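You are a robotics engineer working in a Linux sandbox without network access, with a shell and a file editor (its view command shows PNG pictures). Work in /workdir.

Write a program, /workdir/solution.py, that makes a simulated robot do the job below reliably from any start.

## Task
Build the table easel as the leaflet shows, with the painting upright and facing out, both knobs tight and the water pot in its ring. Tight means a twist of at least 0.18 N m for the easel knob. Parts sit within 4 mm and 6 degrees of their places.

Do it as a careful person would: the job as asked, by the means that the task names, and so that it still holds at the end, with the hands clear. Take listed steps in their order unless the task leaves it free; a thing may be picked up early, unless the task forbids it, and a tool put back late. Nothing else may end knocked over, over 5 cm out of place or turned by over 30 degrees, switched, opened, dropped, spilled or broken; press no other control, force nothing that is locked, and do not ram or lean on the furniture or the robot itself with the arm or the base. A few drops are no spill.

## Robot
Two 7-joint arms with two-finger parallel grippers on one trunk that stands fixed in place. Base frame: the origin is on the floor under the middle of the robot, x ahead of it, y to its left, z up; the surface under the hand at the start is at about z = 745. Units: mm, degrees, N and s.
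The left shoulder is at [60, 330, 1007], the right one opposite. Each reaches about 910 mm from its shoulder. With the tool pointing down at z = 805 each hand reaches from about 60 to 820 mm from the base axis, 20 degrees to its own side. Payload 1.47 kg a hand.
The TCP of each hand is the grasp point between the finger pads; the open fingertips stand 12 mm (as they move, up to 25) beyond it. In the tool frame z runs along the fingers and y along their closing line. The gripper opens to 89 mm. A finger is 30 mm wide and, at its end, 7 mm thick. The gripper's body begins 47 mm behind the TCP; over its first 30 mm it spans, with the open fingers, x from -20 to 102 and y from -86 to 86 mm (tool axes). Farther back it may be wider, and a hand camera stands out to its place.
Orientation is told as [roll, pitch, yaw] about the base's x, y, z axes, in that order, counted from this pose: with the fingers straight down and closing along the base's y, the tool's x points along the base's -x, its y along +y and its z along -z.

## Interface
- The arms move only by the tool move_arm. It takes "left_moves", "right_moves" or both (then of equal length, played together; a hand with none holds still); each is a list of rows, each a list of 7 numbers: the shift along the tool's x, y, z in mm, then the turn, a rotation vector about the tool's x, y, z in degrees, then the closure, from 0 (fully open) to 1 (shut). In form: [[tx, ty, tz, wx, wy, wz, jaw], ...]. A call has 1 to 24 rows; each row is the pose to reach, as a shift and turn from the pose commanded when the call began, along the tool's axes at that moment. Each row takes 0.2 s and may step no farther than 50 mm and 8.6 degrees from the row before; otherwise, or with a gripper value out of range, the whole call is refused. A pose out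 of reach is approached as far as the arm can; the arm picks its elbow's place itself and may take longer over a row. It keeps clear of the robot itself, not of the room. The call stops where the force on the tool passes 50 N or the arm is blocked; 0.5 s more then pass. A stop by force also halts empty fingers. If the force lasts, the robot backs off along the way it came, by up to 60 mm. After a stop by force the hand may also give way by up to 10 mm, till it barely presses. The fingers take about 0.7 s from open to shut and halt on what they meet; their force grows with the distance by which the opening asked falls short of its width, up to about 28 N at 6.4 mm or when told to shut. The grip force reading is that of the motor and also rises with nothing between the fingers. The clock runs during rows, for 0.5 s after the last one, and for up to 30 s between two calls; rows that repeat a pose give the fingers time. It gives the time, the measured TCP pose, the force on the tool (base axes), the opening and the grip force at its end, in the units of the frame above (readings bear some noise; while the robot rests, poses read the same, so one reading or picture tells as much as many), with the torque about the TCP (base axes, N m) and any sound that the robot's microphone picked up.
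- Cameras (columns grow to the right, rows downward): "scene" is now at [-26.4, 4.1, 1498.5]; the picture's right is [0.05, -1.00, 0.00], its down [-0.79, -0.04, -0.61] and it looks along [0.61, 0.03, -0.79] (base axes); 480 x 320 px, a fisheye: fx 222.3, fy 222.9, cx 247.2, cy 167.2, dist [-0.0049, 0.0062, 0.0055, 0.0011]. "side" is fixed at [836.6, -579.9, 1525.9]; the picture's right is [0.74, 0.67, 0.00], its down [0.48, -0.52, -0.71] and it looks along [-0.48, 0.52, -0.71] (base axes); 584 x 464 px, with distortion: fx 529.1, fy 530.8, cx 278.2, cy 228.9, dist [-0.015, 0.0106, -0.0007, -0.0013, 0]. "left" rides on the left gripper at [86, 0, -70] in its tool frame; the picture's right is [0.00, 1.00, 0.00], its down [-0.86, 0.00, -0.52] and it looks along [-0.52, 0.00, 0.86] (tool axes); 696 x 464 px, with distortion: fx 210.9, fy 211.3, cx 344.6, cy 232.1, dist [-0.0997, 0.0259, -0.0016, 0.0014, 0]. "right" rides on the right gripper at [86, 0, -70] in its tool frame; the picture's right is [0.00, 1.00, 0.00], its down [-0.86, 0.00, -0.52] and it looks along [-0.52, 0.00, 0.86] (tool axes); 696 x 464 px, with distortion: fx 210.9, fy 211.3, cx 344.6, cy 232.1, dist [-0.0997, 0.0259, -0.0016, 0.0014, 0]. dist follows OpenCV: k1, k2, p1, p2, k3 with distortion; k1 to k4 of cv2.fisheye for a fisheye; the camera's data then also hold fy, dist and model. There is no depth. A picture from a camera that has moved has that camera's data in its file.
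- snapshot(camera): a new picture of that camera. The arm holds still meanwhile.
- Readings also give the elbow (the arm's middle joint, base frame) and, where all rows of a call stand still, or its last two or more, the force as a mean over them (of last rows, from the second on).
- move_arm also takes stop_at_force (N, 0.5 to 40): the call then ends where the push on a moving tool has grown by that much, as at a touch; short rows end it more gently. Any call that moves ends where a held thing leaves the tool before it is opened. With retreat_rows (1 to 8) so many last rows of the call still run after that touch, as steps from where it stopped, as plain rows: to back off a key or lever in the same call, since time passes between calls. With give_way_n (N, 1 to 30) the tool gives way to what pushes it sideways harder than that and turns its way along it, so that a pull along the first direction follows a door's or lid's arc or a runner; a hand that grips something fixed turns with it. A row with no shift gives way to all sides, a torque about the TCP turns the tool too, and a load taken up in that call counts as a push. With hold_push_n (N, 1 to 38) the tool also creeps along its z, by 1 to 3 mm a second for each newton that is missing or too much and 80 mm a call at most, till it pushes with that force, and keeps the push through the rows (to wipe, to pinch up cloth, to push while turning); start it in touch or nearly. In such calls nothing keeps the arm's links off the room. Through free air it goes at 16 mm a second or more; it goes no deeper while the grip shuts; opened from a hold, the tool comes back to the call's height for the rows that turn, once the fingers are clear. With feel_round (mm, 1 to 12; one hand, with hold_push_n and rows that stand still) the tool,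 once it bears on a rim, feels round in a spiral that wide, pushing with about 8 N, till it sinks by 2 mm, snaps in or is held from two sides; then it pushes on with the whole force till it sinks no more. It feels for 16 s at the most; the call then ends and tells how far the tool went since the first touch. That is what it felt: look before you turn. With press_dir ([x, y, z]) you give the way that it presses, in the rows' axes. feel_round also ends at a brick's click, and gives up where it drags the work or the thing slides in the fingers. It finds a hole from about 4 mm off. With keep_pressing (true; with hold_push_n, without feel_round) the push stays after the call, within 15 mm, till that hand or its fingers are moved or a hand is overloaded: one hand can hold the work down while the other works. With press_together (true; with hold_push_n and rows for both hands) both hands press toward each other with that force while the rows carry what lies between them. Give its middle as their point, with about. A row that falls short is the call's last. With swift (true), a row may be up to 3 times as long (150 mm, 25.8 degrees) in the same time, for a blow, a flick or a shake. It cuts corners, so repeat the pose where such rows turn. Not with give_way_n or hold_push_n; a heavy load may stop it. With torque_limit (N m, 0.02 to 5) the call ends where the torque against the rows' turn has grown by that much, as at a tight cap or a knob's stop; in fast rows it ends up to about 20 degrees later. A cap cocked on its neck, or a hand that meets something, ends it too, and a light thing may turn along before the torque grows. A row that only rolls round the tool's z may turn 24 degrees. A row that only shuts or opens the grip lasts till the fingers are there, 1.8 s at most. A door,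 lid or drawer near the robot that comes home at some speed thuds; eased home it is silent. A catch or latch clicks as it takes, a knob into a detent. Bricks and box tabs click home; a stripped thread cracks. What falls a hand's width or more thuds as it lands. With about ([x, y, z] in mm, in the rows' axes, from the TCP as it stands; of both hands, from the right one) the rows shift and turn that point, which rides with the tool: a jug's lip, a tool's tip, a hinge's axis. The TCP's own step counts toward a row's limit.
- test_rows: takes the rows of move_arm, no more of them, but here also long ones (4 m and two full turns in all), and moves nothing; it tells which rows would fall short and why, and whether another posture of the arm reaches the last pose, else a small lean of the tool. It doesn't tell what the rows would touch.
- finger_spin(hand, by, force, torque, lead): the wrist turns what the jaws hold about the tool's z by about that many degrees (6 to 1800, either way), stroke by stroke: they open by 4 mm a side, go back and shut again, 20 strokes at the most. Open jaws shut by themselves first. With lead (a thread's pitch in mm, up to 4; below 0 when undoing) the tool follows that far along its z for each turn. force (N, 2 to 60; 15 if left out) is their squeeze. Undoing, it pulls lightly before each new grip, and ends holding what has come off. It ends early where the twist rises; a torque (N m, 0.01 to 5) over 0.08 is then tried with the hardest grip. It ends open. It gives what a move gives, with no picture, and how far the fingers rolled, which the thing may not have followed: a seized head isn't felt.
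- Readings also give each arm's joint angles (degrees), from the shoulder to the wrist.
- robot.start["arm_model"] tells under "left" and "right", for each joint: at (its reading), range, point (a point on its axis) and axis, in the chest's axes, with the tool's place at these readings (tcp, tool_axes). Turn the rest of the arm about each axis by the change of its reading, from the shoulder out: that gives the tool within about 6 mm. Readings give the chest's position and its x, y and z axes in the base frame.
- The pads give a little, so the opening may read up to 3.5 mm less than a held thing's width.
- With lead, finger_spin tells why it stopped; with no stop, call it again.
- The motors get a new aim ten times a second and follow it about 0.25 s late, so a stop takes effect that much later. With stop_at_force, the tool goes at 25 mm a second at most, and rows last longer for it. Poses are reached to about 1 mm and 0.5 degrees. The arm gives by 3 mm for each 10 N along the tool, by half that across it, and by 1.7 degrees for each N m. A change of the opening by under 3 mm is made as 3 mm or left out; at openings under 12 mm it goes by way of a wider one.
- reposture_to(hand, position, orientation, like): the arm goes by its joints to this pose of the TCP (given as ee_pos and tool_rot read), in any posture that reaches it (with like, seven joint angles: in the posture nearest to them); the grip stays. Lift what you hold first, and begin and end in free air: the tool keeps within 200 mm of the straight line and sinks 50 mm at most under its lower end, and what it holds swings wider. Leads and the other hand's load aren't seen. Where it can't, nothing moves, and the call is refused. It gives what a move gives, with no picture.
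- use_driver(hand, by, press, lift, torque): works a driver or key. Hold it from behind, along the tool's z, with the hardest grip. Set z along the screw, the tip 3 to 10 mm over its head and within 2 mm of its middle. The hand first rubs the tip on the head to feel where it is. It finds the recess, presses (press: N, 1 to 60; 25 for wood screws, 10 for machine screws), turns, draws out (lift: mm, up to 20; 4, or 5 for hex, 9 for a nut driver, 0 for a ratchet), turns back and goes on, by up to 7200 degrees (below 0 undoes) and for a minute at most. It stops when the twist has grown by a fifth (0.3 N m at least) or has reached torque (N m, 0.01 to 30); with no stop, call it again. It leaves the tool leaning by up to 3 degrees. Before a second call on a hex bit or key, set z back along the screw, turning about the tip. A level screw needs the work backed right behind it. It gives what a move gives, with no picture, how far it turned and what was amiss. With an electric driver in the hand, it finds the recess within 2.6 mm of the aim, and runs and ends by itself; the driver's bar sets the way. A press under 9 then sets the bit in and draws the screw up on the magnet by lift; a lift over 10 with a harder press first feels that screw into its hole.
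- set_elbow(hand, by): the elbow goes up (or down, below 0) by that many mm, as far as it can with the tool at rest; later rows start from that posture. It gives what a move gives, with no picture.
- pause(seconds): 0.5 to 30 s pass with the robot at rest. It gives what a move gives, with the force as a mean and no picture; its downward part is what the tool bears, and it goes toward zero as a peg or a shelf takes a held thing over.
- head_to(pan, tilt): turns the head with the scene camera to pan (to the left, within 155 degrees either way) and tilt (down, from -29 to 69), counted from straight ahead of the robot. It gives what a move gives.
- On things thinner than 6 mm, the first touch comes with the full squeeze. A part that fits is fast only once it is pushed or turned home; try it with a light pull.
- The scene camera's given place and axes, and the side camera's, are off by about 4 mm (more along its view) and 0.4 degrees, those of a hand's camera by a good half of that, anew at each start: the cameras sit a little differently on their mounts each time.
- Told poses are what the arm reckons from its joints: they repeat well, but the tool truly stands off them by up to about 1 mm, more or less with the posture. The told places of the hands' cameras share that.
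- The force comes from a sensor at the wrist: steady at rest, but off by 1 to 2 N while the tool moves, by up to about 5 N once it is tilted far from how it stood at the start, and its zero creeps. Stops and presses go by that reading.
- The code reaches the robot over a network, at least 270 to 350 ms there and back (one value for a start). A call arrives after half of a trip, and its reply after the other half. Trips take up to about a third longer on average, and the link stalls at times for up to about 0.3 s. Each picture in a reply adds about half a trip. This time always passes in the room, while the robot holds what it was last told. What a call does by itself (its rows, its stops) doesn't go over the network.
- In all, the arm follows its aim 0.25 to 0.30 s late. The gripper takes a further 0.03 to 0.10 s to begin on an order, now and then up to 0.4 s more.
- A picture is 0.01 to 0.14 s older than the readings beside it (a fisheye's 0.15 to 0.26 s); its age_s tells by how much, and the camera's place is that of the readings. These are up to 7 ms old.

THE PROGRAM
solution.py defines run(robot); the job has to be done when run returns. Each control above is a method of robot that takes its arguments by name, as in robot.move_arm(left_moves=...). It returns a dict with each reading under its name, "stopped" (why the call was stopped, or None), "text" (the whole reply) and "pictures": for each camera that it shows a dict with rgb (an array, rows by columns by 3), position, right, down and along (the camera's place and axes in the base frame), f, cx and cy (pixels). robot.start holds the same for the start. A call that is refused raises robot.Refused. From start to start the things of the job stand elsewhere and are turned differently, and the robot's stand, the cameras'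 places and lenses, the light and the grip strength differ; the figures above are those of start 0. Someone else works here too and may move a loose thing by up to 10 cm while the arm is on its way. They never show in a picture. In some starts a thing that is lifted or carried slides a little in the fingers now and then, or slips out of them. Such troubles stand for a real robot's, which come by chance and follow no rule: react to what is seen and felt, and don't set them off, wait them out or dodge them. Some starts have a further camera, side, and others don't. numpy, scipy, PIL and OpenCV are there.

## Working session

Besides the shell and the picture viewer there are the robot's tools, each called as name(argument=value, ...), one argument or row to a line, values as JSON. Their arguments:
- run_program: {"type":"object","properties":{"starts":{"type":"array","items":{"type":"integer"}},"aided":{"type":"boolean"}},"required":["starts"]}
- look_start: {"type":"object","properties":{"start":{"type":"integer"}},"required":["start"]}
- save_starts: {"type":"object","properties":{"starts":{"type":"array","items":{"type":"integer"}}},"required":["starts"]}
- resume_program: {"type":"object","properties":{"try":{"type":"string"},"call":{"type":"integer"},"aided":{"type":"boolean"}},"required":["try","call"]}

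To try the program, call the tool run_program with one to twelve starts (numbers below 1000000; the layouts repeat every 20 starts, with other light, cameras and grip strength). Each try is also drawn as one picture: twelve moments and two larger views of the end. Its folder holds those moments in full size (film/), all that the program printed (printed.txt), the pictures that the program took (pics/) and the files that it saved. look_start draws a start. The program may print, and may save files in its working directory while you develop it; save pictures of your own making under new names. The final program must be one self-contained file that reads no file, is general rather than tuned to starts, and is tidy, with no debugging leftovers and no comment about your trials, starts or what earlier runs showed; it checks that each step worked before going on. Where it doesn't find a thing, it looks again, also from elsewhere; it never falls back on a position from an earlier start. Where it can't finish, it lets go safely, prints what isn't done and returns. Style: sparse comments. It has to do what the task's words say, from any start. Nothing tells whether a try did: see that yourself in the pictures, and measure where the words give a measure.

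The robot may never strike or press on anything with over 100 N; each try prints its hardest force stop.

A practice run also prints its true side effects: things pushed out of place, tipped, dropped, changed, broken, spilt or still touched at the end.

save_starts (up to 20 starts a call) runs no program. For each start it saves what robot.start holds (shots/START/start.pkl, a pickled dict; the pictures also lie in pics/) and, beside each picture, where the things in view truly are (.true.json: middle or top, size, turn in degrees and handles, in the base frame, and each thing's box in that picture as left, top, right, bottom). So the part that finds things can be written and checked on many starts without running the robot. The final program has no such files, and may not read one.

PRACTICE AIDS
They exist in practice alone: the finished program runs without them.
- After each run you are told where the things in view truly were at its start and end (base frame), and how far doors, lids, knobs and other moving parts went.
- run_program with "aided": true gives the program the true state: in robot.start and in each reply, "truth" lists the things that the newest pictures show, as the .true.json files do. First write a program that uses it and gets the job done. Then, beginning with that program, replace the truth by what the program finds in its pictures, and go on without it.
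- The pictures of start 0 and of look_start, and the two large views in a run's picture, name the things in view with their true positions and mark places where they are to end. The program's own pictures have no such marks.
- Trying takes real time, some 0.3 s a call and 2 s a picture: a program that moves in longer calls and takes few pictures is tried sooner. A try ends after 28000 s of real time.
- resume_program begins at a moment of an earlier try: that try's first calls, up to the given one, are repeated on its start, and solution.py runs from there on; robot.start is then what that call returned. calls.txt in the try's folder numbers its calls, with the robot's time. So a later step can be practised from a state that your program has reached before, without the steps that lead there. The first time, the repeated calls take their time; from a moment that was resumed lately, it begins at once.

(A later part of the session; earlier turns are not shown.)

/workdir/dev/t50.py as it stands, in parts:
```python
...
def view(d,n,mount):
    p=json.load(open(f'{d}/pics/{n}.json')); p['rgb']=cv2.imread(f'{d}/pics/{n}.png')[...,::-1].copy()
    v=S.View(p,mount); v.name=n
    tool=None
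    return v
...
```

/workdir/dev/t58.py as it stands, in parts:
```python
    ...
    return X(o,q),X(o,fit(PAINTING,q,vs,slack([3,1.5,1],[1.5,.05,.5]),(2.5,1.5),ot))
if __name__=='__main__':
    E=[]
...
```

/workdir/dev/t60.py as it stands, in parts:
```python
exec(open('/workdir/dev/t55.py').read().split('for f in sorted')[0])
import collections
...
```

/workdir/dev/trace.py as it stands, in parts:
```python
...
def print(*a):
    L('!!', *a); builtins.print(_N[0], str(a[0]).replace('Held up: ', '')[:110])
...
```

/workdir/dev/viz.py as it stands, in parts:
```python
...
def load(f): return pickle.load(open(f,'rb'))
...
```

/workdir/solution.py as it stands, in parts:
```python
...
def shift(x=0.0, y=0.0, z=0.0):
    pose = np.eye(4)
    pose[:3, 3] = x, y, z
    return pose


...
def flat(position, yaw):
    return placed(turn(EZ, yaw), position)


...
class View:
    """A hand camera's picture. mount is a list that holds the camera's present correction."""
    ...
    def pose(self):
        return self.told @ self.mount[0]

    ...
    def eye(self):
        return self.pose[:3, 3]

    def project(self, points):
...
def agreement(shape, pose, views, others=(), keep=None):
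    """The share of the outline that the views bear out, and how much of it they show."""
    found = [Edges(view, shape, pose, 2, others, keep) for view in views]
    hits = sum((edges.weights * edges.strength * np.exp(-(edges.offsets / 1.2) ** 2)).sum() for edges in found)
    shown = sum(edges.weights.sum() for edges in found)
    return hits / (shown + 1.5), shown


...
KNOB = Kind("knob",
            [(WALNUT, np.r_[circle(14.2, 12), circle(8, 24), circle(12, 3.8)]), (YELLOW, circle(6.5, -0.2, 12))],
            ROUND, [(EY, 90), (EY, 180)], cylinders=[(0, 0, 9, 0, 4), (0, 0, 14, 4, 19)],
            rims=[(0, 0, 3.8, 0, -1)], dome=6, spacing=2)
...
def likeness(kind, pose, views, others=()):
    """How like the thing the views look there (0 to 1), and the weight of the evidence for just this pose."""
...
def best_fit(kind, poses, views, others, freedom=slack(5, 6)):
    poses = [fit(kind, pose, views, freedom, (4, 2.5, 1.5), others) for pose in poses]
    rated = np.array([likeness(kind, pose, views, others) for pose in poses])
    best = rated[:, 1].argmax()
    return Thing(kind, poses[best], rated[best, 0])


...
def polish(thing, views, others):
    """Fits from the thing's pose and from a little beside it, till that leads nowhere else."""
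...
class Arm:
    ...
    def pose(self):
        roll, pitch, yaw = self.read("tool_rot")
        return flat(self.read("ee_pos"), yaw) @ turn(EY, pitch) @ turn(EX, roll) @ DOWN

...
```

View /tmp/m.png

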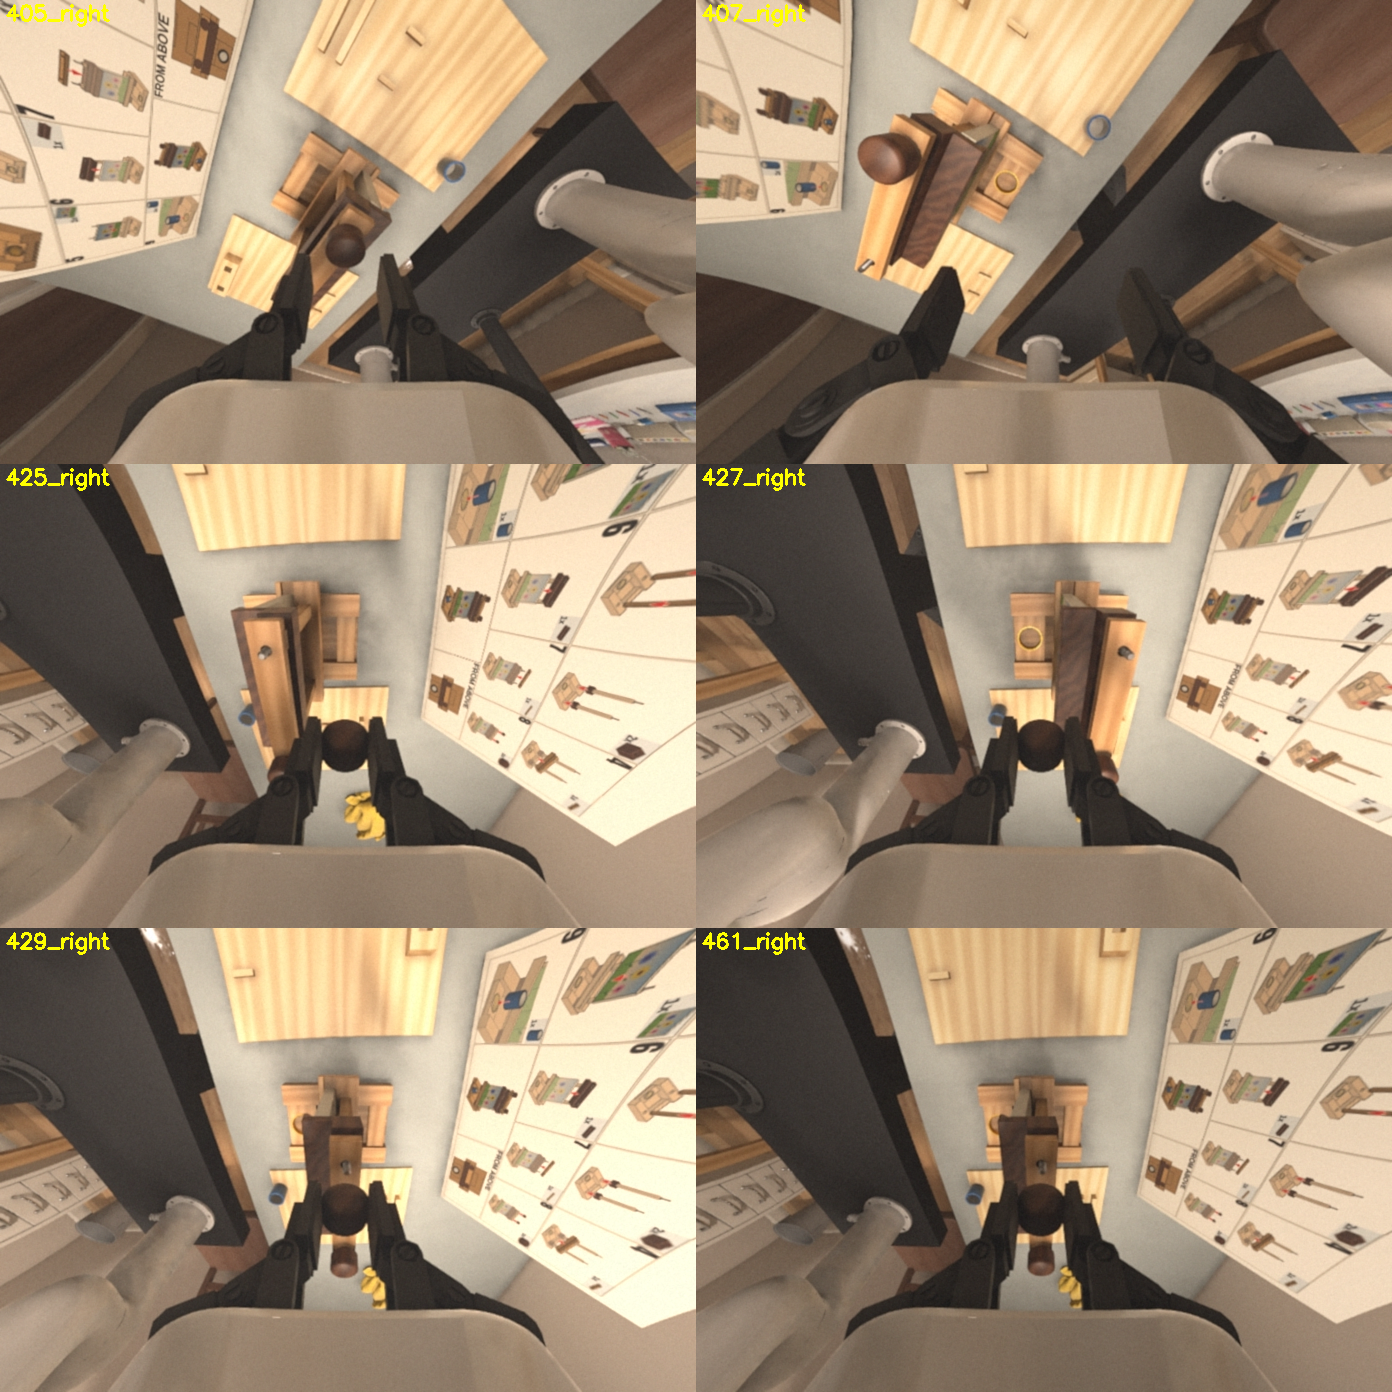

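```bash
cd /workdir && cat > /tmp/z.py <<'EOF'
import sys,cv2,json,numpy as np
sys.path.insert(0,'/workdir')
import importlib.util
sp=importlib.util.spec_from_file_location('S','/workdir/dev/final_v7.py'); S=importlib.util.module_from_spec(sp); sp.loader.exec_module(S)
def view(d,n):
    p=json.load(open(f'{d}/pics/{n}.json')); p['rgb']=cv2.imread(f'{d}/pics/{n}.png')[...,::-1].copy(); return S.View(p,[np.eye(4)])
if __name__=='__main__':
    d=sys.argv[1]; ims=[]
    for a in sys.argv[2:]:
        if ',' in a: pt=np.array(list(map(float,a.split(',')))); continue
        v=view(d,a); u=v.project(pt[None])[0]; r=np.clip(30*211/np.linalg.norm(v.eye-pt),20,70)
        M=np.array([[120/r,0,120-u[0]*120/r],[0,120/r,120-u[1]*120/r]])
        im=cv2.warpAffine(v.rgb[...,::-1],M,(240,240),flags=cv2.INTER_CUBIC); im=(255*(im/255)**0.7).astype(np.uint8); cv2.putText(im,a,(3,14),0,0.5,(255,0,0),1); ims.append(im)
    while len(ims)%6: ims.append(ims[0]*0)
    cv2.imwrite('/tmp/m.png',np.vstack([np.hstack(ims[i:i+6]) for i in range(0,len(ims),6)]))
EOF
python3 /tmp/z.py runs/047_start376 460,-451,759 022_right 025_right 030_right 412_right 415_right 419_right 644,-346,757 025_right 302_right 304_right 306_right 310_right 312_right 345,0,759 727_right 729_right 731_right 733_right 736_right 738_right 740_right 742_right 746_right 820_left 822_left 825_left; sed -n 1396,1650p solution.py
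```

```text
Grasp = collections.namedtuple("Grasp", "pose width opening cost leeway", defaults=[0])


def grasps(width, places, pitches, margins=(20, 11)):
    """Grasps across a part's y. A place is x, y and the height down to which the fingers reach."""
    found = []
    for (i, (x, y, z)), pitch, yaw, (j, margin) in itertools.product(enumerate(places), pitches, (0, 180),
                                                                     enumerate(margins)):
        height = z + 15 * (np.cos(np.radians(pitch)) + abs(np.sin(np.radians(pitch))))
        pose = tool_pose([x, y, height], yaw, pitch) @ shift(z=15 - reach_of_tips(width))
        found.append(Grasp(pose, width, width + margin, 1.2 * i + 0.8 * j + abs(pitch) / 25))
    return found


def rolling_grasps(kind, quarters):
    width = np.ptp(kind.bounds[:, 1])
    return [Grasp(tool_pose(kind.middle, 0, 90 * quarters + pitch) @ shift(z=5 - reach_of_tips(width)),
                  width, width + margin, abs(pitch) / 25 + (margin < 20))
            for pitch in (0, -15, 15) for margin in (20, 11)]


def side_grasps(width, heights):
    """Grasps for a post that lies on the table."""
    return [Grasp(tool_pose([0, 0, z], 0, pitch) @ turn(EZ, yaw) @ shift(z=beyond - reach_of_tips(width)),
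                  width, width + 20, 4.0)
            for z in heights for pitch, beyond in ((50, -5), (65, -1), (80, 3)) for yaw in (0, 180)]


def lying(kind, face, lean=(0, 0, 0)):
    rest = turn(lean) @ FACES[face]
    return shift(*-apply(rest, kind.middle)[:2], -kind.lowest(rest)) @ rest


def best_face(kind, tool, width):
    """The least that is left to do once the hand has set the thing down, and on which face that is."""
    balls, choices = hand_balls(width), []
    for face, rolls in enumerate((1, 0, 9, 0, 0, 0) if kind is UPRIGHT else (0, 1, 2, 1, 2, 2)):
        pose = lying(kind, face) @ tool
        too_low = (apply(pose, balls[:, :3])[:, 2] < balls[:, 3] + np.where(balls[:, 3] > 20, 22, -4)).any()
        choices.append((20 * too_low + (1 if kind.radius < SMALL else rolls) + (1 + pose[2, 2]) / 4, face))
    return min(choices)


@functools.cache
def spare_grasps(kind, face, lean=(0, 0, 0)):
    """Grasps all over a thing that lies on that face, to shift it or to turn it over."""
    found, cells = [], lattice(kind.hull, 2)
    for yaw in range(0, 360, 90):
        frame = turn(EZ, yaw) @ lying(kind, face, lean)
        points = apply(frame, cells)
        low, high = points.min(0) - 1, points.max(0) + 1
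        places = [*lattice([box(low[0], high[0], 0, 0, 0, high[2])], 27)] + [high[2] * EZ] * bool(kind.radius < SMALL)
        for place, pitch in itertools.product(places if high[1] - low[1] < 68 else [], range(-75, 76, 15)):
            beyond = min(7, (place[2] - 1.5 - 15 * abs(np.sin(np.radians(pitch)))) / np.cos(np.radians(pitch)))
            tips = tool_pose(place, 0, pitch) @ shift(z=beyond)
            x, y, z = apply(inverse(tips), points).T
            held = y[(np.abs(x) < 14) & (np.abs(z + 16) < 15)]
            if beyond < -3 or not len(held) or np.ptp(held) < 7:
                continue
            width, area = np.ptp(held) + 2, 2 * min((held < held.min() + 3.9).sum(), (held > held.max() - 3.9).sum())
            tool = inverse(frame) @ tips @ shift(0, (held.min() + held.max()) / 2, -reach_of_tips(width))
            balls = hand_balls(width + 20)
            if area > 60 and (gap_to(kind.hull, apply(tool, balls[:, :3])) > balls[:, 3] + 3).all():
                cost = (8 * best_face(kind, tool, width)[0] + length(place - (low + high) / 2) / 25 + abs(pitch) / 40
                        + 400 / area)
                found += [Grasp(tool, width, width + margin, cost + extra) for margin, extra in ((20, 0), (10, 1))]
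    return sorted(found, key=lambda grasp: grasp.cost)


def rescue_grasps(kind, face, up):
    """Sets of grasps, each more far-fetched than the last. With leeway, the fingers make their own room."""
    small, lean = kind.radius < SMALL, tuple(turn_vector(aligning(apply(FACES[face], up), EZ)))
    special = rolling_grasps(kind, face) if face and small else BY_THE_WALL if kind is RISER else []
    yield special + spare_grasps(kind, face)
    for way in [lean, *circle(18, 0, 4 * small)]:
        yield spare_grasps(kind, face, tuple(way))
    for leeway in (16, 30):
        yield [grasp._replace(leeway=leeway) for grasp in spare_grasps(kind, face, lean)]


FACES = [turn(EY, -90 * quarters) for quarters in range(4)] + [turn(EX, 90), turn(EX, -90)]
PITCHES = (0, -12, 12, -25, 25)
BY_THE_WALL = [grasp._replace(pose=about((0, 12, 19), turn(EX, roll)) @ grasp.pose, cost=grasp.cost + abs(roll) / 4)
               for grasp in grasps(8, [(0, 12, 16)], (38, -38, 52, -52), (7,)) for roll in (0, -16, 16)]
GRASPS = {UPRIGHT: grasps(15, [(0, 0, 180)], PITCHES, (26,)) + side_grasps(15, (150, 110, 185)),
          RISER: grasps(32, [(0, 0, 5), (0, 0, 12), (9, 0, 5)], PITCHES),
          LEDGE: grasps(56, [(0, -10, 4), (0, -10, 10)], PITCHES),
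          PAINTING: grasps(13, [(0, 0, 86)], PITCHES, (26,)),
          CLAMP: grasps(26, [(0, 0, 20)], PITCHES),
          RAIL: grasps(24, [(0, 0, -3), (0, 0, 2)], PITCHES),
          KNOB: grasps(28, [(0, 0, 6), (0, 0, 11)], (0,)),
          POT: grasps(34, [(0, 0, 18)], (0, -15, 15, -25, 25, 35))}


class Handler(Bench):
    def pick_costs(self, arm, thing, grasp):
        """How awkward the grasp is for each of the thing's like turns."""
        tools = [thing.pose @ alike @ grasp.pose for alike in thing.kind.alike]
        ways = [[tool @ shift(z=-back) for back in (0, 12, 30, 65)] + [raised(tool, 45)] for tool in tools]
        lean, opening = np.array([1 + tool[2, 2] for tool in tools]), max(grasp.opening - grasp.leeway, 0)
        balls = np.unique(np.r_[hand_balls(opening), hand_balls(min(opening, grasp.width))], axis=0)
        failures = np.array([sum(angle_between(tool, other) < 20 for other in thing.failed_grasps) for tool in tools])
        return self.awkwardness(arm, ways, balls, thing).max(1) + 4 * lean + 2 * failures ** 4

    def place_costs(self, arm, thing, grasp, step):
        """For each of the thing's like turns, how awkward the step is, and how far above its seat the hand ends."""
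        way = np.array([self.base.pose @ shift(*offset) @ step.seat for offset in step.way])
        tools = way @ np.array(thing.kind.alike)[:, None] @ grasp.pose
        costs = np.maximum.accumulate(self.awkwardness(arm, tools, hand_balls(grasp.width + 12), thing), axis=1)
        costs = costs + np.where(step.way[:, 2] > step.slide, 1000, 0.025 * step.way[:, 2])
        return costs.min(1), step.way[costs.argmin(1), 2]

    def choose(self, thing, choices, step=None):
        """The easiest way to take the thing: its cost, the arm, the grasp and the thing's like turn."""
        best = np.inf, self.arms[0], GRASPS[thing.kind][0], np.eye(4)
        for grasp, arm in itertools.product(sorted(choices, key=lambda grasp: grasp.cost), self.arms):
            if grasp.cost < best[0]:
                costs = self.pick_costs(arm, thing, grasp) + grasp.cost + ramp(arm.side * thing.middle[1], 0, -200)
                if step and costs.min() < min(best[0], 100):
                    costs = costs + self.place_costs(arm, thing, grasp, step)[0].min()
                if costs.min() < best[0]:
                    best = costs.min(), arm, grasp, thing.kind.alike[costs.argmin()]
        return best

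    def plan(self, thing, step):
        """How to take the thing, and whether that lets the step follow at once."""
        kind = thing.kind
        if kind in (RISER, RAIL) and tilt_of(thing.pose) > 120:
            thing.pose = thing.pose @ about(kind.middle, turn(EX, 180))
        thing.pose = max(thing.pose @ kind.alike, key=lambda pose: pose[2, 0])
        face = int(np.argmax([turned[2, :3] @ thing.pose[2, :3] for turned in FACES]))
        direct = self.choose(thing, GRASPS[kind] if face == 0 or kind is UPRIGHT else [], step)
        tightness = self.pick_costs(direct[1], thing, direct[2]).min() + 50 * (len(thing.failed_grasps) >= 2)
        if direct[0] < 100 and tightness < 9:
            return *direct, True
        for choices in rescue_grasps(kind, face, thing.pose[2, :3]):
            spare = self.choose(thing, choices)
            if min(direct[0], spare[0]) < 100:
                break
        return (*direct, True) if direct[0] < 100 and tightness < spare[0] + 3 else (*spare, False)

    def inspect(self, thing, step):
        """Looks closely at the thing with the hand that is likely to take it."""
        for _ in range(2):
            middle, (_, arm, grasp, alike, _) = thing.middle, self.plan(thing, step)
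            views = self.locate(arm, thing, lean_and_yaw(thing.pose @ alike @ grasp.pose)[3])
            if length(thing.middle - middle) < 50:
                break
        return views

    def fetch(self, thing, step, views):
        """Picks the thing up for the step, or lays it where it can be picked up for it."""
        kind, others = thing.kind, outlines(self.standing(thing))
        cost, arm, grasp, alike, ready = self.plan(thing, step)
        if cost >= 100:
            raise Mishap(f"no hand can get at the {kind.name}")
        thing.pose, arm.opening = thing.pose @ alike, grasp.opening
        self.travel(arm, thing.pose @ grasp.pose @ shift(z=-65))
        views = views + [arm.look()]
        thing.pose = levelled(best_fit(kind, [thing.pose], views, others, slack(3, 3)), views, others).pose
        if likeness(kind, thing.pose, views[-1:], others)[0] < 0.4 * thing.merit:
            raise Mishap(f"the {kind.name} has moved")
        tool = thing.pose @ grasp.pose
        arm.go(tool @ shift(z=-55))
        arm.go(tool, step=5, stop_at_force=5)
        if distance(arm.pose, tool) < 4:
            arm.grip(0)
        held = abs(arm.read("width") + 0.5 - grasp.width) < (3.5 if ready else 7)
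        if held:
            stray = shift(*(inverse(tool) @ arm.pose)[:3, 3] * [1, 0, 1])
            clearness = arm.take(thing, inverse(grasp.pose @ stray), others)
            held = clearness > 0.6 * thing.merit or kind.radius < SMALL or thing.failed_grasps
        if not held:
            arm.let_go(grasp.opening, arm.aim @ shift(z=-65))
            thing.failed_grasps.append(tool)
            raise Mishap(f"the fingers missed the {kind.name}")
        thing.fallen, thing.failed_grasps = False, []
        self.lift(arm)
        if not ready:
            self.lay_ready(arm)

    def lift(self, arm):
        """Lifts the load clear of what is round it. If it slides instead, it is put back."""
        kind, start, hold, width = arm.load.kind, arm.aim, arm.hold, arm.read("width")
        slants = np.r_[[EZ], circle(0.6, 1)][:1 if kind in (UPRIGHT, PAINTING) else None]
        heights, lifts = np.arange(0, 250, 10), []
        for slant in slants:
            way = np.array([shift(*height * slant) @ start for height in heights])
            gaps = np.minimum(self.gaps(arm, way, self.cover(arm))[0].min(1), 6)
            end = np.argmax((heights > 30 + 0.4 * kind.radius) * (1 + (gaps > 0)))
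            narrowing = (np.maximum.accumulate(gaps) - gaps)[:end].max()
            lifts.append((narrowing + 6 * length(slant[:2]) + 20 * (arm.posture(way[:end])[2].max() >= 1), way[end]))
        arm.go(min(lifts, key=lambda lift: lift[0])[1], step=12)
        arm.look()
        if abs(arm.read("width") - width) > 3 or distance(hold, arm.hold) > 20:
            arm.go(start, step=3, stop_at_force=2.5)
            arm.load.fallen = True
            arm.let_go(width + 20, arm.aim @ shift(z=-50))
            raise Mishap(f"the {kind.name} slid in the fingers")

    def free_spot(self, arm, face, sweep):
        """A frame with room for the load on that face, for the hand in these poses and, if it can be, for a regrasp."""
        rest, cover, hand = lying(arm.load.kind, face), self.cover(arm), hand_balls(min(arm.read("width") + 30, OPEN))
        tool, regrasp = rest @ inverse(arm.hold), raised(rest @ spare_grasps(arm.load.kind, face)[0].pose, 6)
        best, least = None, 100
        for spot in self.spots:
            far = length(spot[:2] - [430, 0]) / 250 + length((spot - arm.load.middle)[:2]) / 400
            if far < least:
                frames = np.array([[flat(spot, yaw)] for yaw in range(0, 360, 30)])
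                costs = (self.awkwardness(arm, frames @ [raised(tool, 12), raised(tool, 50)], cover).max(1) + far
                         + self.awkwardness(arm, frames @ [raised(pose, 6) for pose in (tool, *sweep)], hand).max(1)
                         + np.min([self.awkwardness(any_arm, frames[:, 0] @ regrasp, hand) for any_arm in self.arms],
                                  axis=0, initial=6))
                if costs.min() < least:
                    best, least = frames[costs.argmin(), 0], costs.min()
        if best is None:
            raise Mishap(f"there is no room to lay the {arm.load.kind.name} down")
        return best

    def lay_ready(self, arm):
        """Lays the load on a free spot. A small thing that lies wrong is rolled upright between the fingertips."""
        thing, kind, width = arm.load, arm.load.kind, arm.read("width")
        face = best_face(kind, inverse(arm.hold), width)[1]
        rolls = face if kind.radius < SMALL and face < 3 and arm.hold[1, 1] > 0.9 else 0

        def arc(start, end, height):
            return [tool_pose(height * EZ, 0, pitch) @ shift(z=3 - reach_of_tips(width))
                    for pitch in np.linspace(start, end, int(abs(end - start) / 7.5) + 2)]

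        def height(face):
            return apply(lying(kind, face), kind.middle)[2]

        clear = max(16, height(0) + 1, height(1) + 1)
        spot = self.free_spot(arm, face, arc(-32, 58, clear)[::3] if rolls else ())
        rest = spot @ lying(kind, face)
        self.travel(arm, raised(rest, 50) @ inverse(arm.hold))
        arm.look()
        arm.feel(raised(rest, 25))
        arm.feel(raised(rest, -12))
        pitch = -np.degrees(np.arcsin(arm.aim[:3, 2] @ spot[:3, 0]))
        for left in range(rolls, 0, -1):
            arm.grip(width + 7)
            arm.go(*spot @ (arc(pitch, -32, clear + 1) + arc(-32, -32, height(left))))
            arm.grip(0)
            arm.go(*spot @ (arc(-32, 58, clear + 10) + arc(58, 58, clear)))
            pitch = 58
        arm.let_go(width + 14, raised(arm.aim @ shift(z=-40), 20))
        thing.pose = spot @ lying(kind, face - rolls)


# ---------------------------------------------------------------- the leaflet's steps

TRIES, TIGHT, FIRM, STROKE = 18, 0.18, 0.255, 155.0
```

View /tmp/m.png

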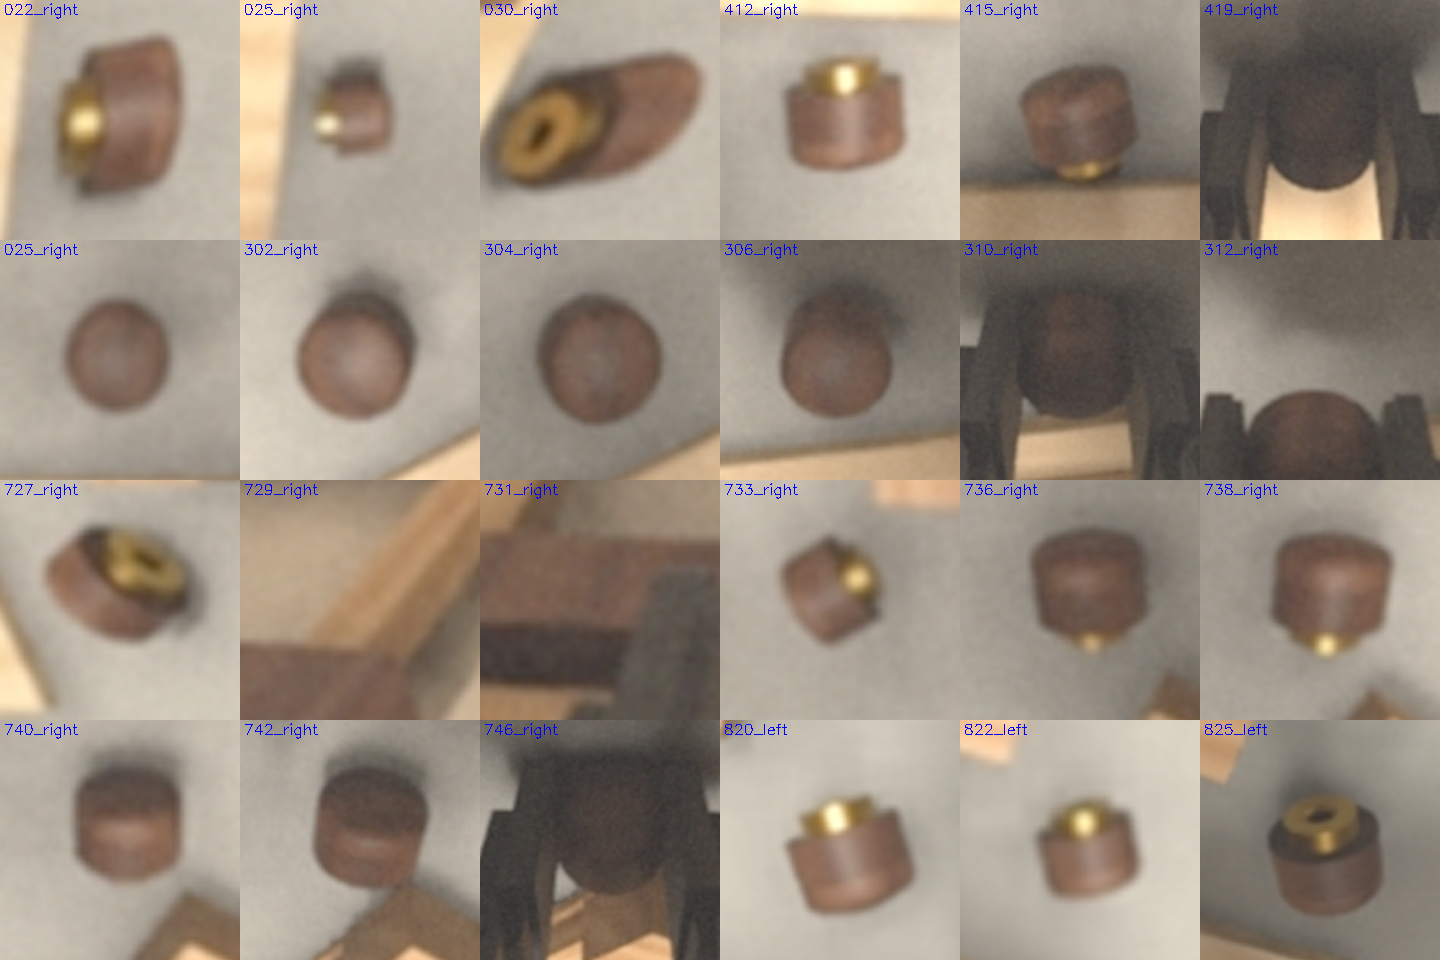

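```bash
cd /workdir && cat > /tmp/k1.py <<'EOF'
import sys; sys.path.insert(0,'/tmp')
from z import *
np.set_printoptions(suppress=True,precision=2,linewidth=200)
d='runs/047_start376'
def show(t): return '%s axis %s m%.2f'%(t.middle,t.pose[:3,2],t.merit)
for names,mid in ((['409_right','412_right'],[460,-451,759]),(['409_right','412_right','415_right'],[460,-451,759]),(['736_right','738_right'],[345,0,759]),(['738_right','740_right'],[345,0,759]),(['820_left','822_left','825_left'],[345,0,759])):
    vs=[view(d,n) for n in names]; mid=np.array(mid,float); print(names,[v.eye for v in vs],[v.project(mid[None])[0] for v in vs])
    for rest in S.KNOB.rests:
        out=[]
        for yaw in range(0,360,30) if abs(rest[2,2])<.5 else [0]:
            p=S.flat(mid,yaw)@rest@S.shift(*-S.KNOB.middle)
            t=S.best_fit(S.KNOB,[p],vs,[]); out.append((S.likeness(S.KNOB,t.pose,vs),S.agreement(S.KNOB,t.pose,vs),t))
        l,a,t=max(out,key=lambda o:o[0][1]); print('  ',show(t),np.array(l),np.array(a),'->',show(S.polish(t,vs,[])))
EOF
python3 /tmp/k1.py; sed -n 188,288p solution.py; sed -n 690,836p solution.py; sed -n 1250,1313p solution.py
```

```text
['409_right', '412_right'] [array([ 510.3, -364.1,  991.4]), array([ 408.6, -393.8,  991.6])] [array([301.02, 192.98]), array([390.97, 167.46])]
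   [ 460.71 -450.8   758.4 ] axis [-0.04  0.07  1.  ] m0.40 [ 0.4  28.76] [ 0.48 55.03] -> [ 460.9  -450.74  756.71] axis [-0.05  0.22  0.97] m0.44
   [ 461.21 -450.29  756.44] axis [ 0.09 -1.    0.03] m0.29 [ 0.29 20.27] [ 0.53 70.4 ] -> [ 461.36 -450.23  756.83] axis [ 0.13 -0.86  0.49] m0.56
   [ 460.15 -450.95  756.98] axis [ 0.02 -0.04 -1.  ] m0.13 [  0.13 -12.53] [ 0.3  87.33] -> [ 456.37 -458.2   735.05] axis [-0.  0.  1.] m0.30
['409_right', '412_right', '415_right'] [array([ 510.3, -364.1,  991.4]), array([ 408.6, -393.8,  991.6]), array([ 453.7, -497.6,  927. ])] [array([301.02, 192.98]), array([390.97, 167.46]), array([344.53, 223.57])]
   [ 460.58 -451.61  756.49] axis [-0.02  0.05  1.  ] m0.38 [ 0.38 41.44] [ 0.46 89.83] -> [ 460.15 -450.05  753.81] axis [ 0.23 -0.13  0.96] m0.39
   [ 460.48 -450.73  754.84] axis [ 0.1  -0.99  0.02] m0.34 [ 0.34 40.49] [  0.57 106.13] -> [ 460.57 -449.38  758.58] axis [ 0.11 -0.86  0.49] m0.48
   [ 460.28 -451.47  755.2 ] axis [-0.   -0.05 -1.  ] m0.14 [  0.14 -15.14] [  0.29 157.83] -> [ 460.53 -451.69  756.89] axis [-0.  0.  1.] m0.38
['736_right', '738_right'] [array([348.8, 100.7, 992.9]), array([276.2,  26.6, 992.2])] [array([299.12, 191.89]), array([387.26, 166.1 ])]
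   [346.03   2.64 754.79] axis [-0.07  0.07  1.  ] m0.49 [ 0.49 35.2 ] [ 0.6 53.6] -> [345.88   3.45 755.36] axis [-0.47  0.88 -0.  ] m0.53
   [345.95   3.32 755.56] axis [-0.48  0.88 -0.03] m0.51 [ 0.51 33.54] [ 0.74 53.28] -> [345.89   3.45 755.34] axis [-0.47  0.88 -0.  ] m0.53
   [345.36   1.28 756.57] axis [ 0.01  0.02 -1.  ] m0.13 [ 0.13 -7.42] [ 0.25 91.06] -> [346.27  -3.28 740.58] axis [-0.  0.  1.] m0.34
['738_right', '740_right'] [array([276.2,  26.6, 992.2]), array([275.4, 130.4, 992.1])] [array([387.26, 166.1 ]), array([341.65, 236.15])]
   [345.92   2.46 754.07] axis [-0.01  0.05  1.  ] m0.54 [ 0.54 38.67] [ 0.65 51.75] -> [346.7    1.52 751.72] axis [-0.08  0.16  0.98] m0.59
   [346.43   3.11 754.09] axis [-0.47  0.88 -0.03] m0.53 [ 0.53 34.88] [ 0.75 51.12] -> [346.09   2.43 752.59] axis [0. 0. 1.] m0.50
   [346.13   1.02 753.88] axis [ 0.01  0.01 -1.  ] m0.17 [0.17 0.71] [ 0.32 80.86] -> [346.13   2.37 752.51] axis [0. 0. 1.] m0.50
['820_left', '822_left', '825_left'] [array([325.6, -50. , 993.1]), array([ 420.5,  -82.3, 1113.9]), array([385. , -90.8, 893.8])] [array([315.65, 153.06]), array([375.86, 173.52]), array([345.41, 219.82])]
   [342.83   1.8  756.92] axis [-0.07 -0.02  1.  ] m0.28 [ 0.28 23.63] [ 0.41 85.78] -> [340.94   5.12 757.39] axis [0. 0. 1.] m0.47
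   [342.05   0.51 761.82] axis [-0.84 -0.53  0.07] m0.31 [ 0.31 32.01] [ 0.47 95.66] -> [341.03   4.96 757.62] axis [0. 0. 1.] m0.44
   [343.19   1.31 758.87] axis [-0.02  0.06 -1.  ] m0.10 [  0.1  -24.34] [  0.21 127.39] -> [341.42   4.26 757.56] axis [ 0.51 -0.86  0.  ] m0.36
    return (np.sqrt((np.maximum(beyond, 0) ** 2).sum(0)) + np.minimum(beyond.max(0), 0)).min(0)


class Shape:
    """Boxes, upright cylinders (x, y, radius, z0, z1) and flat rims (x, y, radius, z, facing up or down).

    The last cylinder may end in a dome of the given height. Fillers are boxes that show no edges.
    """

    def __init__(self, boxes=(), cylinders=(), rims=(), dome=0.0, fillers=(), spacing=3.0):
        self.boxes = np.array(boxes, float).reshape(-1, 2, 3)
        self.opaque = np.array(list(boxes) + list(fillers), float).reshape(-1, 2, 3)
        self.cylinders, self.dome, self.spacing = cylinders, dome, spacing
        self.hull = np.array(list(self.opaque) + [square(x, y, 2 * r, a, b) for x, y, r, a, b in cylinders])
        self.hull[-1, 1, 2] += dome
        self.bounds = np.array([self.hull[:, 0].min(0), self.hull[:, 1].max(0)])
        self.middle, self.radius = self.bounds.mean(0), length(np.ptp(self.bounds, axis=0)) / 2
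        rims = list(rims) + [(x, y, r, z, up) for x, y, r, a, b in cylinders for z, up in ((a, -1), (b, 1))]
        rims = rims[:-1] if dome else rims
        edges = [self.box_edges(axis) for axis in range(3) if len(self.boxes)] + [self.rim(*rim) for rim in rims]
        self.points, self.tangents, self.outward = (np.concatenate(part) for part in zip(*edges))

    def lowest(self, pose):
        """The height of the lowest point."""
        corners = [corner for piece in self.opaque for corner in itertools.product(*piece.T)]
        lowest = apply(pose, np.r_[self.points, np.reshape(corners, (-1, 3))])[:, 2].min()
        if self.dome and pose[2, 2] < 0:
            x, y, radius, _, z = self.cylinders[-1]
            lowest = min(lowest, apply(pose, [x, y, z])[2] - length(pose[2, :3] * [radius, radius, self.dome]))
        return lowest

    def box_edges(self, axis):
        u, v = (axis + 1) % 3, (axis + 2) % 3
        quarters = np.zeros((4, 3))
        quarters[:, [u, v]] = list(itertools.product((-1, 1), repeat=2))
        cuts = np.unique(self.boxes[:, :, axis])
        points, outward = [], []
        for line in sorted({(b[i, u], b[j, v]) for b in self.boxes for i in (0, 1) for j in (0, 1)}):
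            probes = np.zeros((len(cuts) - 1, 3))
            probes[:, [u, v]], probes[:, axis] = line, (cuts[1:] + cuts[:-1]) / 2
            filled = np.array([inside(self.boxes, probes + 0.01 * q) for q in quarters]).T
            for pattern, run in itertools.groupby(range(len(probes)), lambda i: tuple(filled[i])):
                run = list(run)
                start, end = cuts[run[0]], cuts[run[-1] + 1]
                if sum(pattern) % 2 and end - start > 3:
                    count = max(1, round((end - start) / self.spacing) - 1)
                    for along in np.linspace(start, end, count + 2)[1:-1]:
                        points.append(np.where(np.arange(3) == axis, along, probes[0]))
                        outward.append(-quarters[list(pattern)].sum(0))
        points = np.reshape(points, (-1, 3))
        return points, np.tile(np.eye(3)[axis], (len(points), 1)), np.reshape(outward, (-1, 3))

    def rim(self, x, y, radius, z, up):
        angles = np.linspace(0, 2 * np.pi, max(12, int(2 * np.pi * radius / self.spacing)), endpoint=False)
        radial = np.c_[np.cos(angles), np.sin(angles), 0 * angles]
        return [x, y, z] + radius * radial, np.cross(EZ, radial), radial + up * EZ

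    def hides(self, points, eye, margin=0.0):
        hidden = crossing(self.opaque + [[-margin], [margin]], points, eye)
        ray = eye - points
        ray[np.abs(ray) < 1e-9] = 1e-9
        for x, y, radius, z0, z1 in self.cylinders:
            offset = points[:, :2] - [x, y]
            a, b = (ray[:, :2] ** 2).sum(1), (ray[:, :2] * offset).sum(1)
            root = np.sqrt(np.maximum(b * b - a * ((offset ** 2).sum(1) - (radius + margin) ** 2), 0))
            ends = np.sort((np.array([[z0 - margin], [z1 + margin]]) - points[:, 2]) / ray[:, 2], axis=0)
            near, far = np.maximum((-b - root) / a, ends[0]), np.minimum((-b + root) / a, ends[1])
            hidden |= (near < far) & (far > 0) & (near < 1)
        return hidden

    def outline(self, eye):
        """Points and tangents of the edges that show from the eye."""
        parts = [(self.points, self.tangents, self.outward)]
        for x, y, radius, z0, z1 in self.cylinders:
            toward = (eye - [x, y, 0]) * [1, 1, 0]
            cosine = radius / max(length(toward), 1e-6)
            if cosine < 0.9:
                heights = np.linspace(z0, z1, max(3, round((z1 - z0) / self.spacing) + 1))[1:-1]
                for side in (-1, 1):
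                    radial = cosine * unit(toward) + side * np.sqrt(1 - cosine ** 2) * np.cross(EZ, unit(toward))
                    points = [x, y, 0] + radius * radial + heights[:, None] * EZ
                    parts.append((points, 0 * points + EZ, 0 * points + radial))
        if self.dome:
            parts.append(self.dome_outline(eye))
        points, tangents, outward = (np.concatenate(part) for part in zip(*parts))
        shown = ~self.hides(points + 0.05 * outward, eye)
        return points[shown], tangents[shown]

    def dome_outline(self, eye):
        x, y, radius, _, z = self.cylinders[-1]
        scale = np.array([radius, radius, self.dome])
        toward = (eye - [x, y, z]) / scale
        depth = min(1 / length(toward), 0.9)
        circle, tangents, _ = self.rim(0, 0, radius, 0, 0)
        facing = aligning(EZ, unit(toward))
        radial = apply(facing, circle / radius * np.sqrt(1 - depth ** 2) + depth * EZ)
        upper = radial[:, 2] > 0
        return ([x, y, z] + radial * scale)[upper], unit(apply(facing, tangents) * scale)[upper], radial[upper]


# ---------------------------------------------------------------- pictures and edge fitting


class Chart:
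    """Edges and colours of several views, laid over one another on level sheets above the table.

    A sheet has a layer for each colour, one for upright edges and one for each direction of level edges.
    """

    CELL, STEP, UPRIGHT, LEVEL, TURNS = 3.0, 4.0, 9, 10, 16

    def __init__(self, views, low, high):
        self.views, self.low, self.sheets = views, np.array(low, float), {}
        self.size = 4 * np.ceil((np.array(high) - low) / self.CELL / 4).astype(int)
        self.sights = [self.sight(view) for view in views]
        top = np.uint8(self.sheet(0)[GREY] + self.sheet(0)[PALE] > 8)
        top = cv2.morphologyEx(top, cv2.MORPH_OPEN, np.ones((7, 7)))
        self.top = cv2.fillConvexPoly(top, cv2.convexHull(cv2.findNonZero(top)), 1) if top.any() else top + 1

    @staticmethod
    def sight(view):
        """A picture of brightness, of tint, and of where the hand and its load leave the sight free."""
        height, width = view.rgb.shape[:2]
        pixels = np.stack(np.meshgrid(np.arange(3.5, width, 8), np.arange(3.5, height, 8)), -1)
        free = view.shows(view.eye + 400 * view.rays(pixels)).reshape(pixels.shape[:2]).astype(np.float32)
        red, green, blue = cv2.split(cv2.GaussianBlur(view.tones.astype(np.float32), (0, 0), 0.6))
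        return (1000 * cv2.merge([green, 1.7 * (red - blue), cv2.resize(free, (width, height))])).astype(np.int16)

    def sheet(self, height):
        level = round(height / self.STEP)
        if level not in self.sheets:
            self.sheets[level] = self.lay(TABLE + level * self.STEP)
        return self.sheets[level]

    def lay(self, z):
        cells = self.low + self.CELL * (4 * np.moveaxis(np.indices(self.size // 4), 0, -1) + 1.5)
        points = np.dstack([cells, np.full(cells.shape[:2], z)])
        total, level, upright, colours = 0.3, 0, 0, 0
        for view, sight in zip(self.views, self.sights):
            ray = points - view.eye
            grid, way, weight = (cv2.resize(np.float32(part), None, fx=4, fy=4)
                                 for part in (view.project(points), unit(ray[..., :2]), (400 / length(ray)) ** 3))
            *tones, free = cv2.split(cv2.remap(sight, grid, None, cv2.INTER_LINEAR))
            weight *= free > 990
            tensor = sum((cv2.Scharr(tone, cv2.CV_32F, 0, 1) + 1j * cv2.Scharr(tone, cv2.CV_32F, 1, 0)) ** 2
                         for tone in tones)
            edges = tensor * (-weight / (np.abs(tensor) + 2800 ** 2))
            total, level = total + weight, level + edges
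            upright = upright + (edges * (way[..., 0] - 1j * way[..., 1]) ** 2).real
            colours = colours + weight[..., None] * cv2.remap(view.colours, grid, None, cv2.INTER_NEAREST)
        edges = [upright] + [(level * np.complex64(np.exp(-2j * np.pi * i / self.TURNS))).real
                             for i in range(self.TURNS)]
        edges = [grades(layer / total) for layer in edges]
        return ([grades(layer / (255 * total)) for layer in cv2.split(colours)]
                + [(layer + cv2.dilate(layer, None) + 1) // 2 for layer in edges])

    def marks(self, kind, rest):
        """What the sheets should show of a thing lying so: groups of marks, each a point, a layer and a direction."""
        if kind is UPRIGHT and tilt_of(rest) > 30:
            halves = np.split(apply(rest, np.linspace(5 * EZ, 205 * EZ, 16)), 2)
            return ([[(point + [0, 8 * side, 4], self.LEVEL, 0) for point in half for side in SIDES] for half in halves]
                    + [[(point, OAK, None) for point in half] for half in halves])
        eye = apply(inverse(rest), [1, 2, 9000])
        points, tangents = kind.outline(eye)
        points, tangents = apply(rest, points), tangents @ rest[:3, :3].T
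        below = (length(points[:, None, :2] - points[:, :2]) < 0.7 * kind.spacing) & (points[:, 2:] < points[:, 2] - 2)
        level = (np.abs(tangents[:, 2]) < 0.5) & ~below.any(1) & (points[:, 2] < 150)
        lengthwise = np.abs(tangents[:, 0]) > 0.7
        groups = [[(point, self.LEVEL, heading(tangent)) for point, tangent in zip(points[chosen], tangents[chosen])]
                  for chosen in (level & lengthwise, level & ~lengthwise)]
        upright = apply(rest, kind.points[np.abs(kind.tangents @ rest[2, :3]) > 0.99])
        groups.append([(point - EZ * (point[2] % 40), self.UPRIGHT, None) for point in upright if point[2] > 80])
        groups.append([(point - EZ * (point[2] > 40) * wrap(point[2], 40), colour, None)
                       for colour, spots in kind.painted(eye) for point in apply(rest, spots)])
        choose = np.random.default_rng(0).permutation
        return [[group[i] for i in choose(len(group))[:17]] for group in groups if group]

    def gather(self, marks, yaw, lift):
        """For each cell, how well the marks are borne out if the thing lies there."""
        total = np.zeros(self.size, np.uint8)
        offsets = np.round(apply(turn(EZ, yaw), [mark[0] for mark in marks])[:, :2] / self.CELL).astype(int)
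        windows = np.c_[np.maximum(-offsets, 0), np.maximum(offsets, 0), np.maximum(self.size - np.abs(offsets), 0)]
        for (point, layer, way), (a, b, c, d, h, w) in zip(marks, windows.tolist()):
            layer += 0 if way is None else round((way + yaw) / 180 * self.TURNS) % self.TURNS
            total[a:a + h, b:b + w] += self.sheet(point[2] + lift)[layer][c:c + h, d:d + w]
        return cv2.LUT(total, np.float32(np.log(np.arange(256) / (15 * len(marks)) + 0.1)))

    def guesses(self, kind, known, fallen):
        """Poses at the places that look most like the thing, the best first."""
        rests = kind.rests if fallen or kind.radius < SMALL else kind.rests[:1]
        lifts = {BOARD: (0,), RACK: (8,)}.get(kind, (0, 8, 16, 28, 40) if fallen else (0, 8, 16))
        found = []
        for rest in rests:
            rest = shift(*-apply(rest, kind.middle)[:2], -kind.lowest(rest)) @ rest
            period = kind.period(rest)
            yaws = np.linspace(0, period, int(np.ceil(period * min(kind.radius, 150) / 340)), endpoint=False)
            groups, trials = self.marks(kind, rest), list(itertools.product(yaws, lifts))
            best, which = np.full(self.size, -99, np.float32), np.zeros(self.size, np.int16)
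            for index, trial in enumerate(trials):
                score = sum(self.gather(marks, *trial) for marks in groups)
                which[score > best] = index
                best = np.maximum(best, score)
            best = np.exp(best / len(groups)) * self.top
            for _ in range(14 + 14 * fallen):
                i, j = np.unravel_index(best.argmax(), best.shape)
                yaw, lift = trials[which[i, j]]
                place = [*self.low + self.CELL * np.array([i, j]), TABLE + lift]
                found.append((float(best[i, j]), flat(place, yaw) @ rest))
                best[max(i - 7, 0):i + 8, max(j - 7, 0):j + 8] = 0
        return [pose for _, pose in sorted(found, key=lambda guess: -guess[0])
                if all(overlap(kind, pose, thing) < 0.15 + 0.2 * fallen for thing in known)]

    def find(self, kind, count, known, fallen=False):
        """The things of this kind that the views show, besides the known ones. Fallen ones may lie any way."""
        guesses, found = self.guesses(kind, known, fallen), []
        for _ in range(count + 4 + 4 * fallen):
            if not guesses or sum(thing.merit > SURE for thing in found) >= count:
                break
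            middle = apply(guesses[0], kind.middle)
            views = nearest_views(self.views, middle, 4)
            poses = [pose for pose in guesses if length(apply(pose, kind.middle) - middle) < 16]
            poses += [about(middle, turn(EZ, 180)) @ pose for pose in poses if kind.period(pose) == 360]
            thing = best_fit(kind, poses, views, outlines(known))
            thing.fallen = fallen
            if fallen and thing.merit > LIKELY or kind is RACK:
                thing = polish(thing, views, outlines(known))
                thing.merit *= not borrows_edges(thing, views, known)
            found += [thing] * bool(has_room(thing, known))
            guesses = [guess for guess in guesses if length(apply(guess, kind.middle) - middle) >= 16
                       and (thing.merit < SURE or overlap(kind, guess, thing) < 0.15)]
        things = []
        for thing in sorted(found, key=lambda thing: -thing.merit):
            if thing.merit > LIKELY and has_room(thing, things):
                things.append(thing)
        return things[:count]

    def bare_spots(self):
        """Places on the table's top, well in from its edge."""
        inner = cv2.erode(self.top, np.ones((45, 45)), borderValue=0)
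        return [np.r_[self.low + self.CELL * 16 * cell, TABLE] for cell in np.argwhere(inner[::16, ::16])]

    def cloth(self):
        """A cover for the large yellow patches, which are not of the kit."""
        patches = cv2.morphologyEx(np.uint8(self.sheet(32)[YELLOW] > 8), cv2.MORPH_OPEN, np.ones((15, 15)))
        places = self.low + self.CELL * (6 * np.argwhere(patches[3::6, 3::6]) + 3)
        cover = [square(x, y, 40, 0, 75) for x, y in places]
        return [Thing(Obstacle(cover), shift(z=TABLE))] if cover else []

                break

    def look_from(self, arm, poses, count):
        """Views from the first of the poses that can be taken, if need be from higher up. Shut fingers open there."""
        choices = np.array([[raised(pose, height) for height in (0, 30, 70, 120, 170)] for pose in poses])
        balls = self.cover(arm) if arm.load else np.r_[self.cover(arm), hand_balls(OPEN)] + [0, 0, 0, 10]
        costs = self.awkwardness(arm, choices, balls) + (1.2 if arm.load else 0.4) * np.arange(5)
        views = []
        for i in np.argsort(np.maximum(costs.min(1), 2), kind="stable")[:count]:
            if costs[i].min() < 100:
                self.travel(arm, choices[i, costs[i].argmin()])
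                if not arm.opening and not arm.load:
                    arm.grip(OPEN)
                views.append(arm.look())
        return views or [arm.look()]

    def overview(self):
        """Views of the whole table, each time from other places."""
        views, offset = [], next(self.station_shifts)
        for arm in self.arms:
            stations = [tool_pose([x - offset, y + arm.side * offset, OVERHEAD], 180) for x, y in STATIONS[arm.hand]]
            views += self.look_from(arm, stations, len(stations))
        return views

    def take_stock(self, chart, kinds, fallen=False):
        """Finds what is missing of these kinds. What a close look has refuted counts for less."""
        for kind in kinds:
            self.parts = [part for part in self.parts if part.merit or part not in self.loose(kind)]
            missing = KIT[kind] - sum(part.kind is kind for part in self.parts)
            refuted = [thing for thing in self.refuted if thing.kind is kind]
            found = chart.find(kind, missing + len(refuted), self.parts, fallen) if missing else []
            self.parts += sorted(found, key=lambda thing: -thing.merit * (1.5 + has_room(thing, refuted)))[:missing]

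    def find_tall_parts(self, chart):
        """Starts the stock afresh with the base, the uprights in their holder and the painting in its slot."""
        self.parts = self.loose(BASE)
        self.take_stock(chart, [BASE])
        for rack in chart.find(RACK, 1, self.parts):
            self.parts += [Thing(UPRIGHT, rack.pose @ shift(*place), rack.merit) for place in IN_RACK]
            self.parts.append(Thing(HOLDER, rack.pose))
        self.take_stock(chart, (UPRIGHT, PAINTING))
        self.parts += [Thing(SLOT, painting.pose) for painting in self.loose(PAINTING)]

    def survey(self):
        for arm in self.arms:
            self.park(arm)
        views = self.overview()
        self.parts = []
        self.find_tall_parts(Chart(views, *AREA))
        self.fixtures = find_leaflet(self.first_views + views)
        for arm in reversed(self.arms):
            self.calibrate(arm)
        chart = Chart(views, *AREA)
        self.boards = [Thing(BOARD, flat([*board.middle[:2], TABLE], yaw_of(board.pose)))
                       for board in chart.find(BOARD, 2, [])]
        self.find_tall_parts(chart)
        self.take_stock(chart, KIT)
        self.fixtures += chart.cloth()
        self.spots = [spot for spot in chart.bare_spots()
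                      if all(gap_to(BOARD.hull, apply(inverse(board.pose), [spot])) > 45 for board in self.boards)]
        self.spots += [apply(board.pose, [x, y, 8])
                       for board in self.boards for x in range(-80, 81, 40) for y in (-62, 62)]
        return True
```

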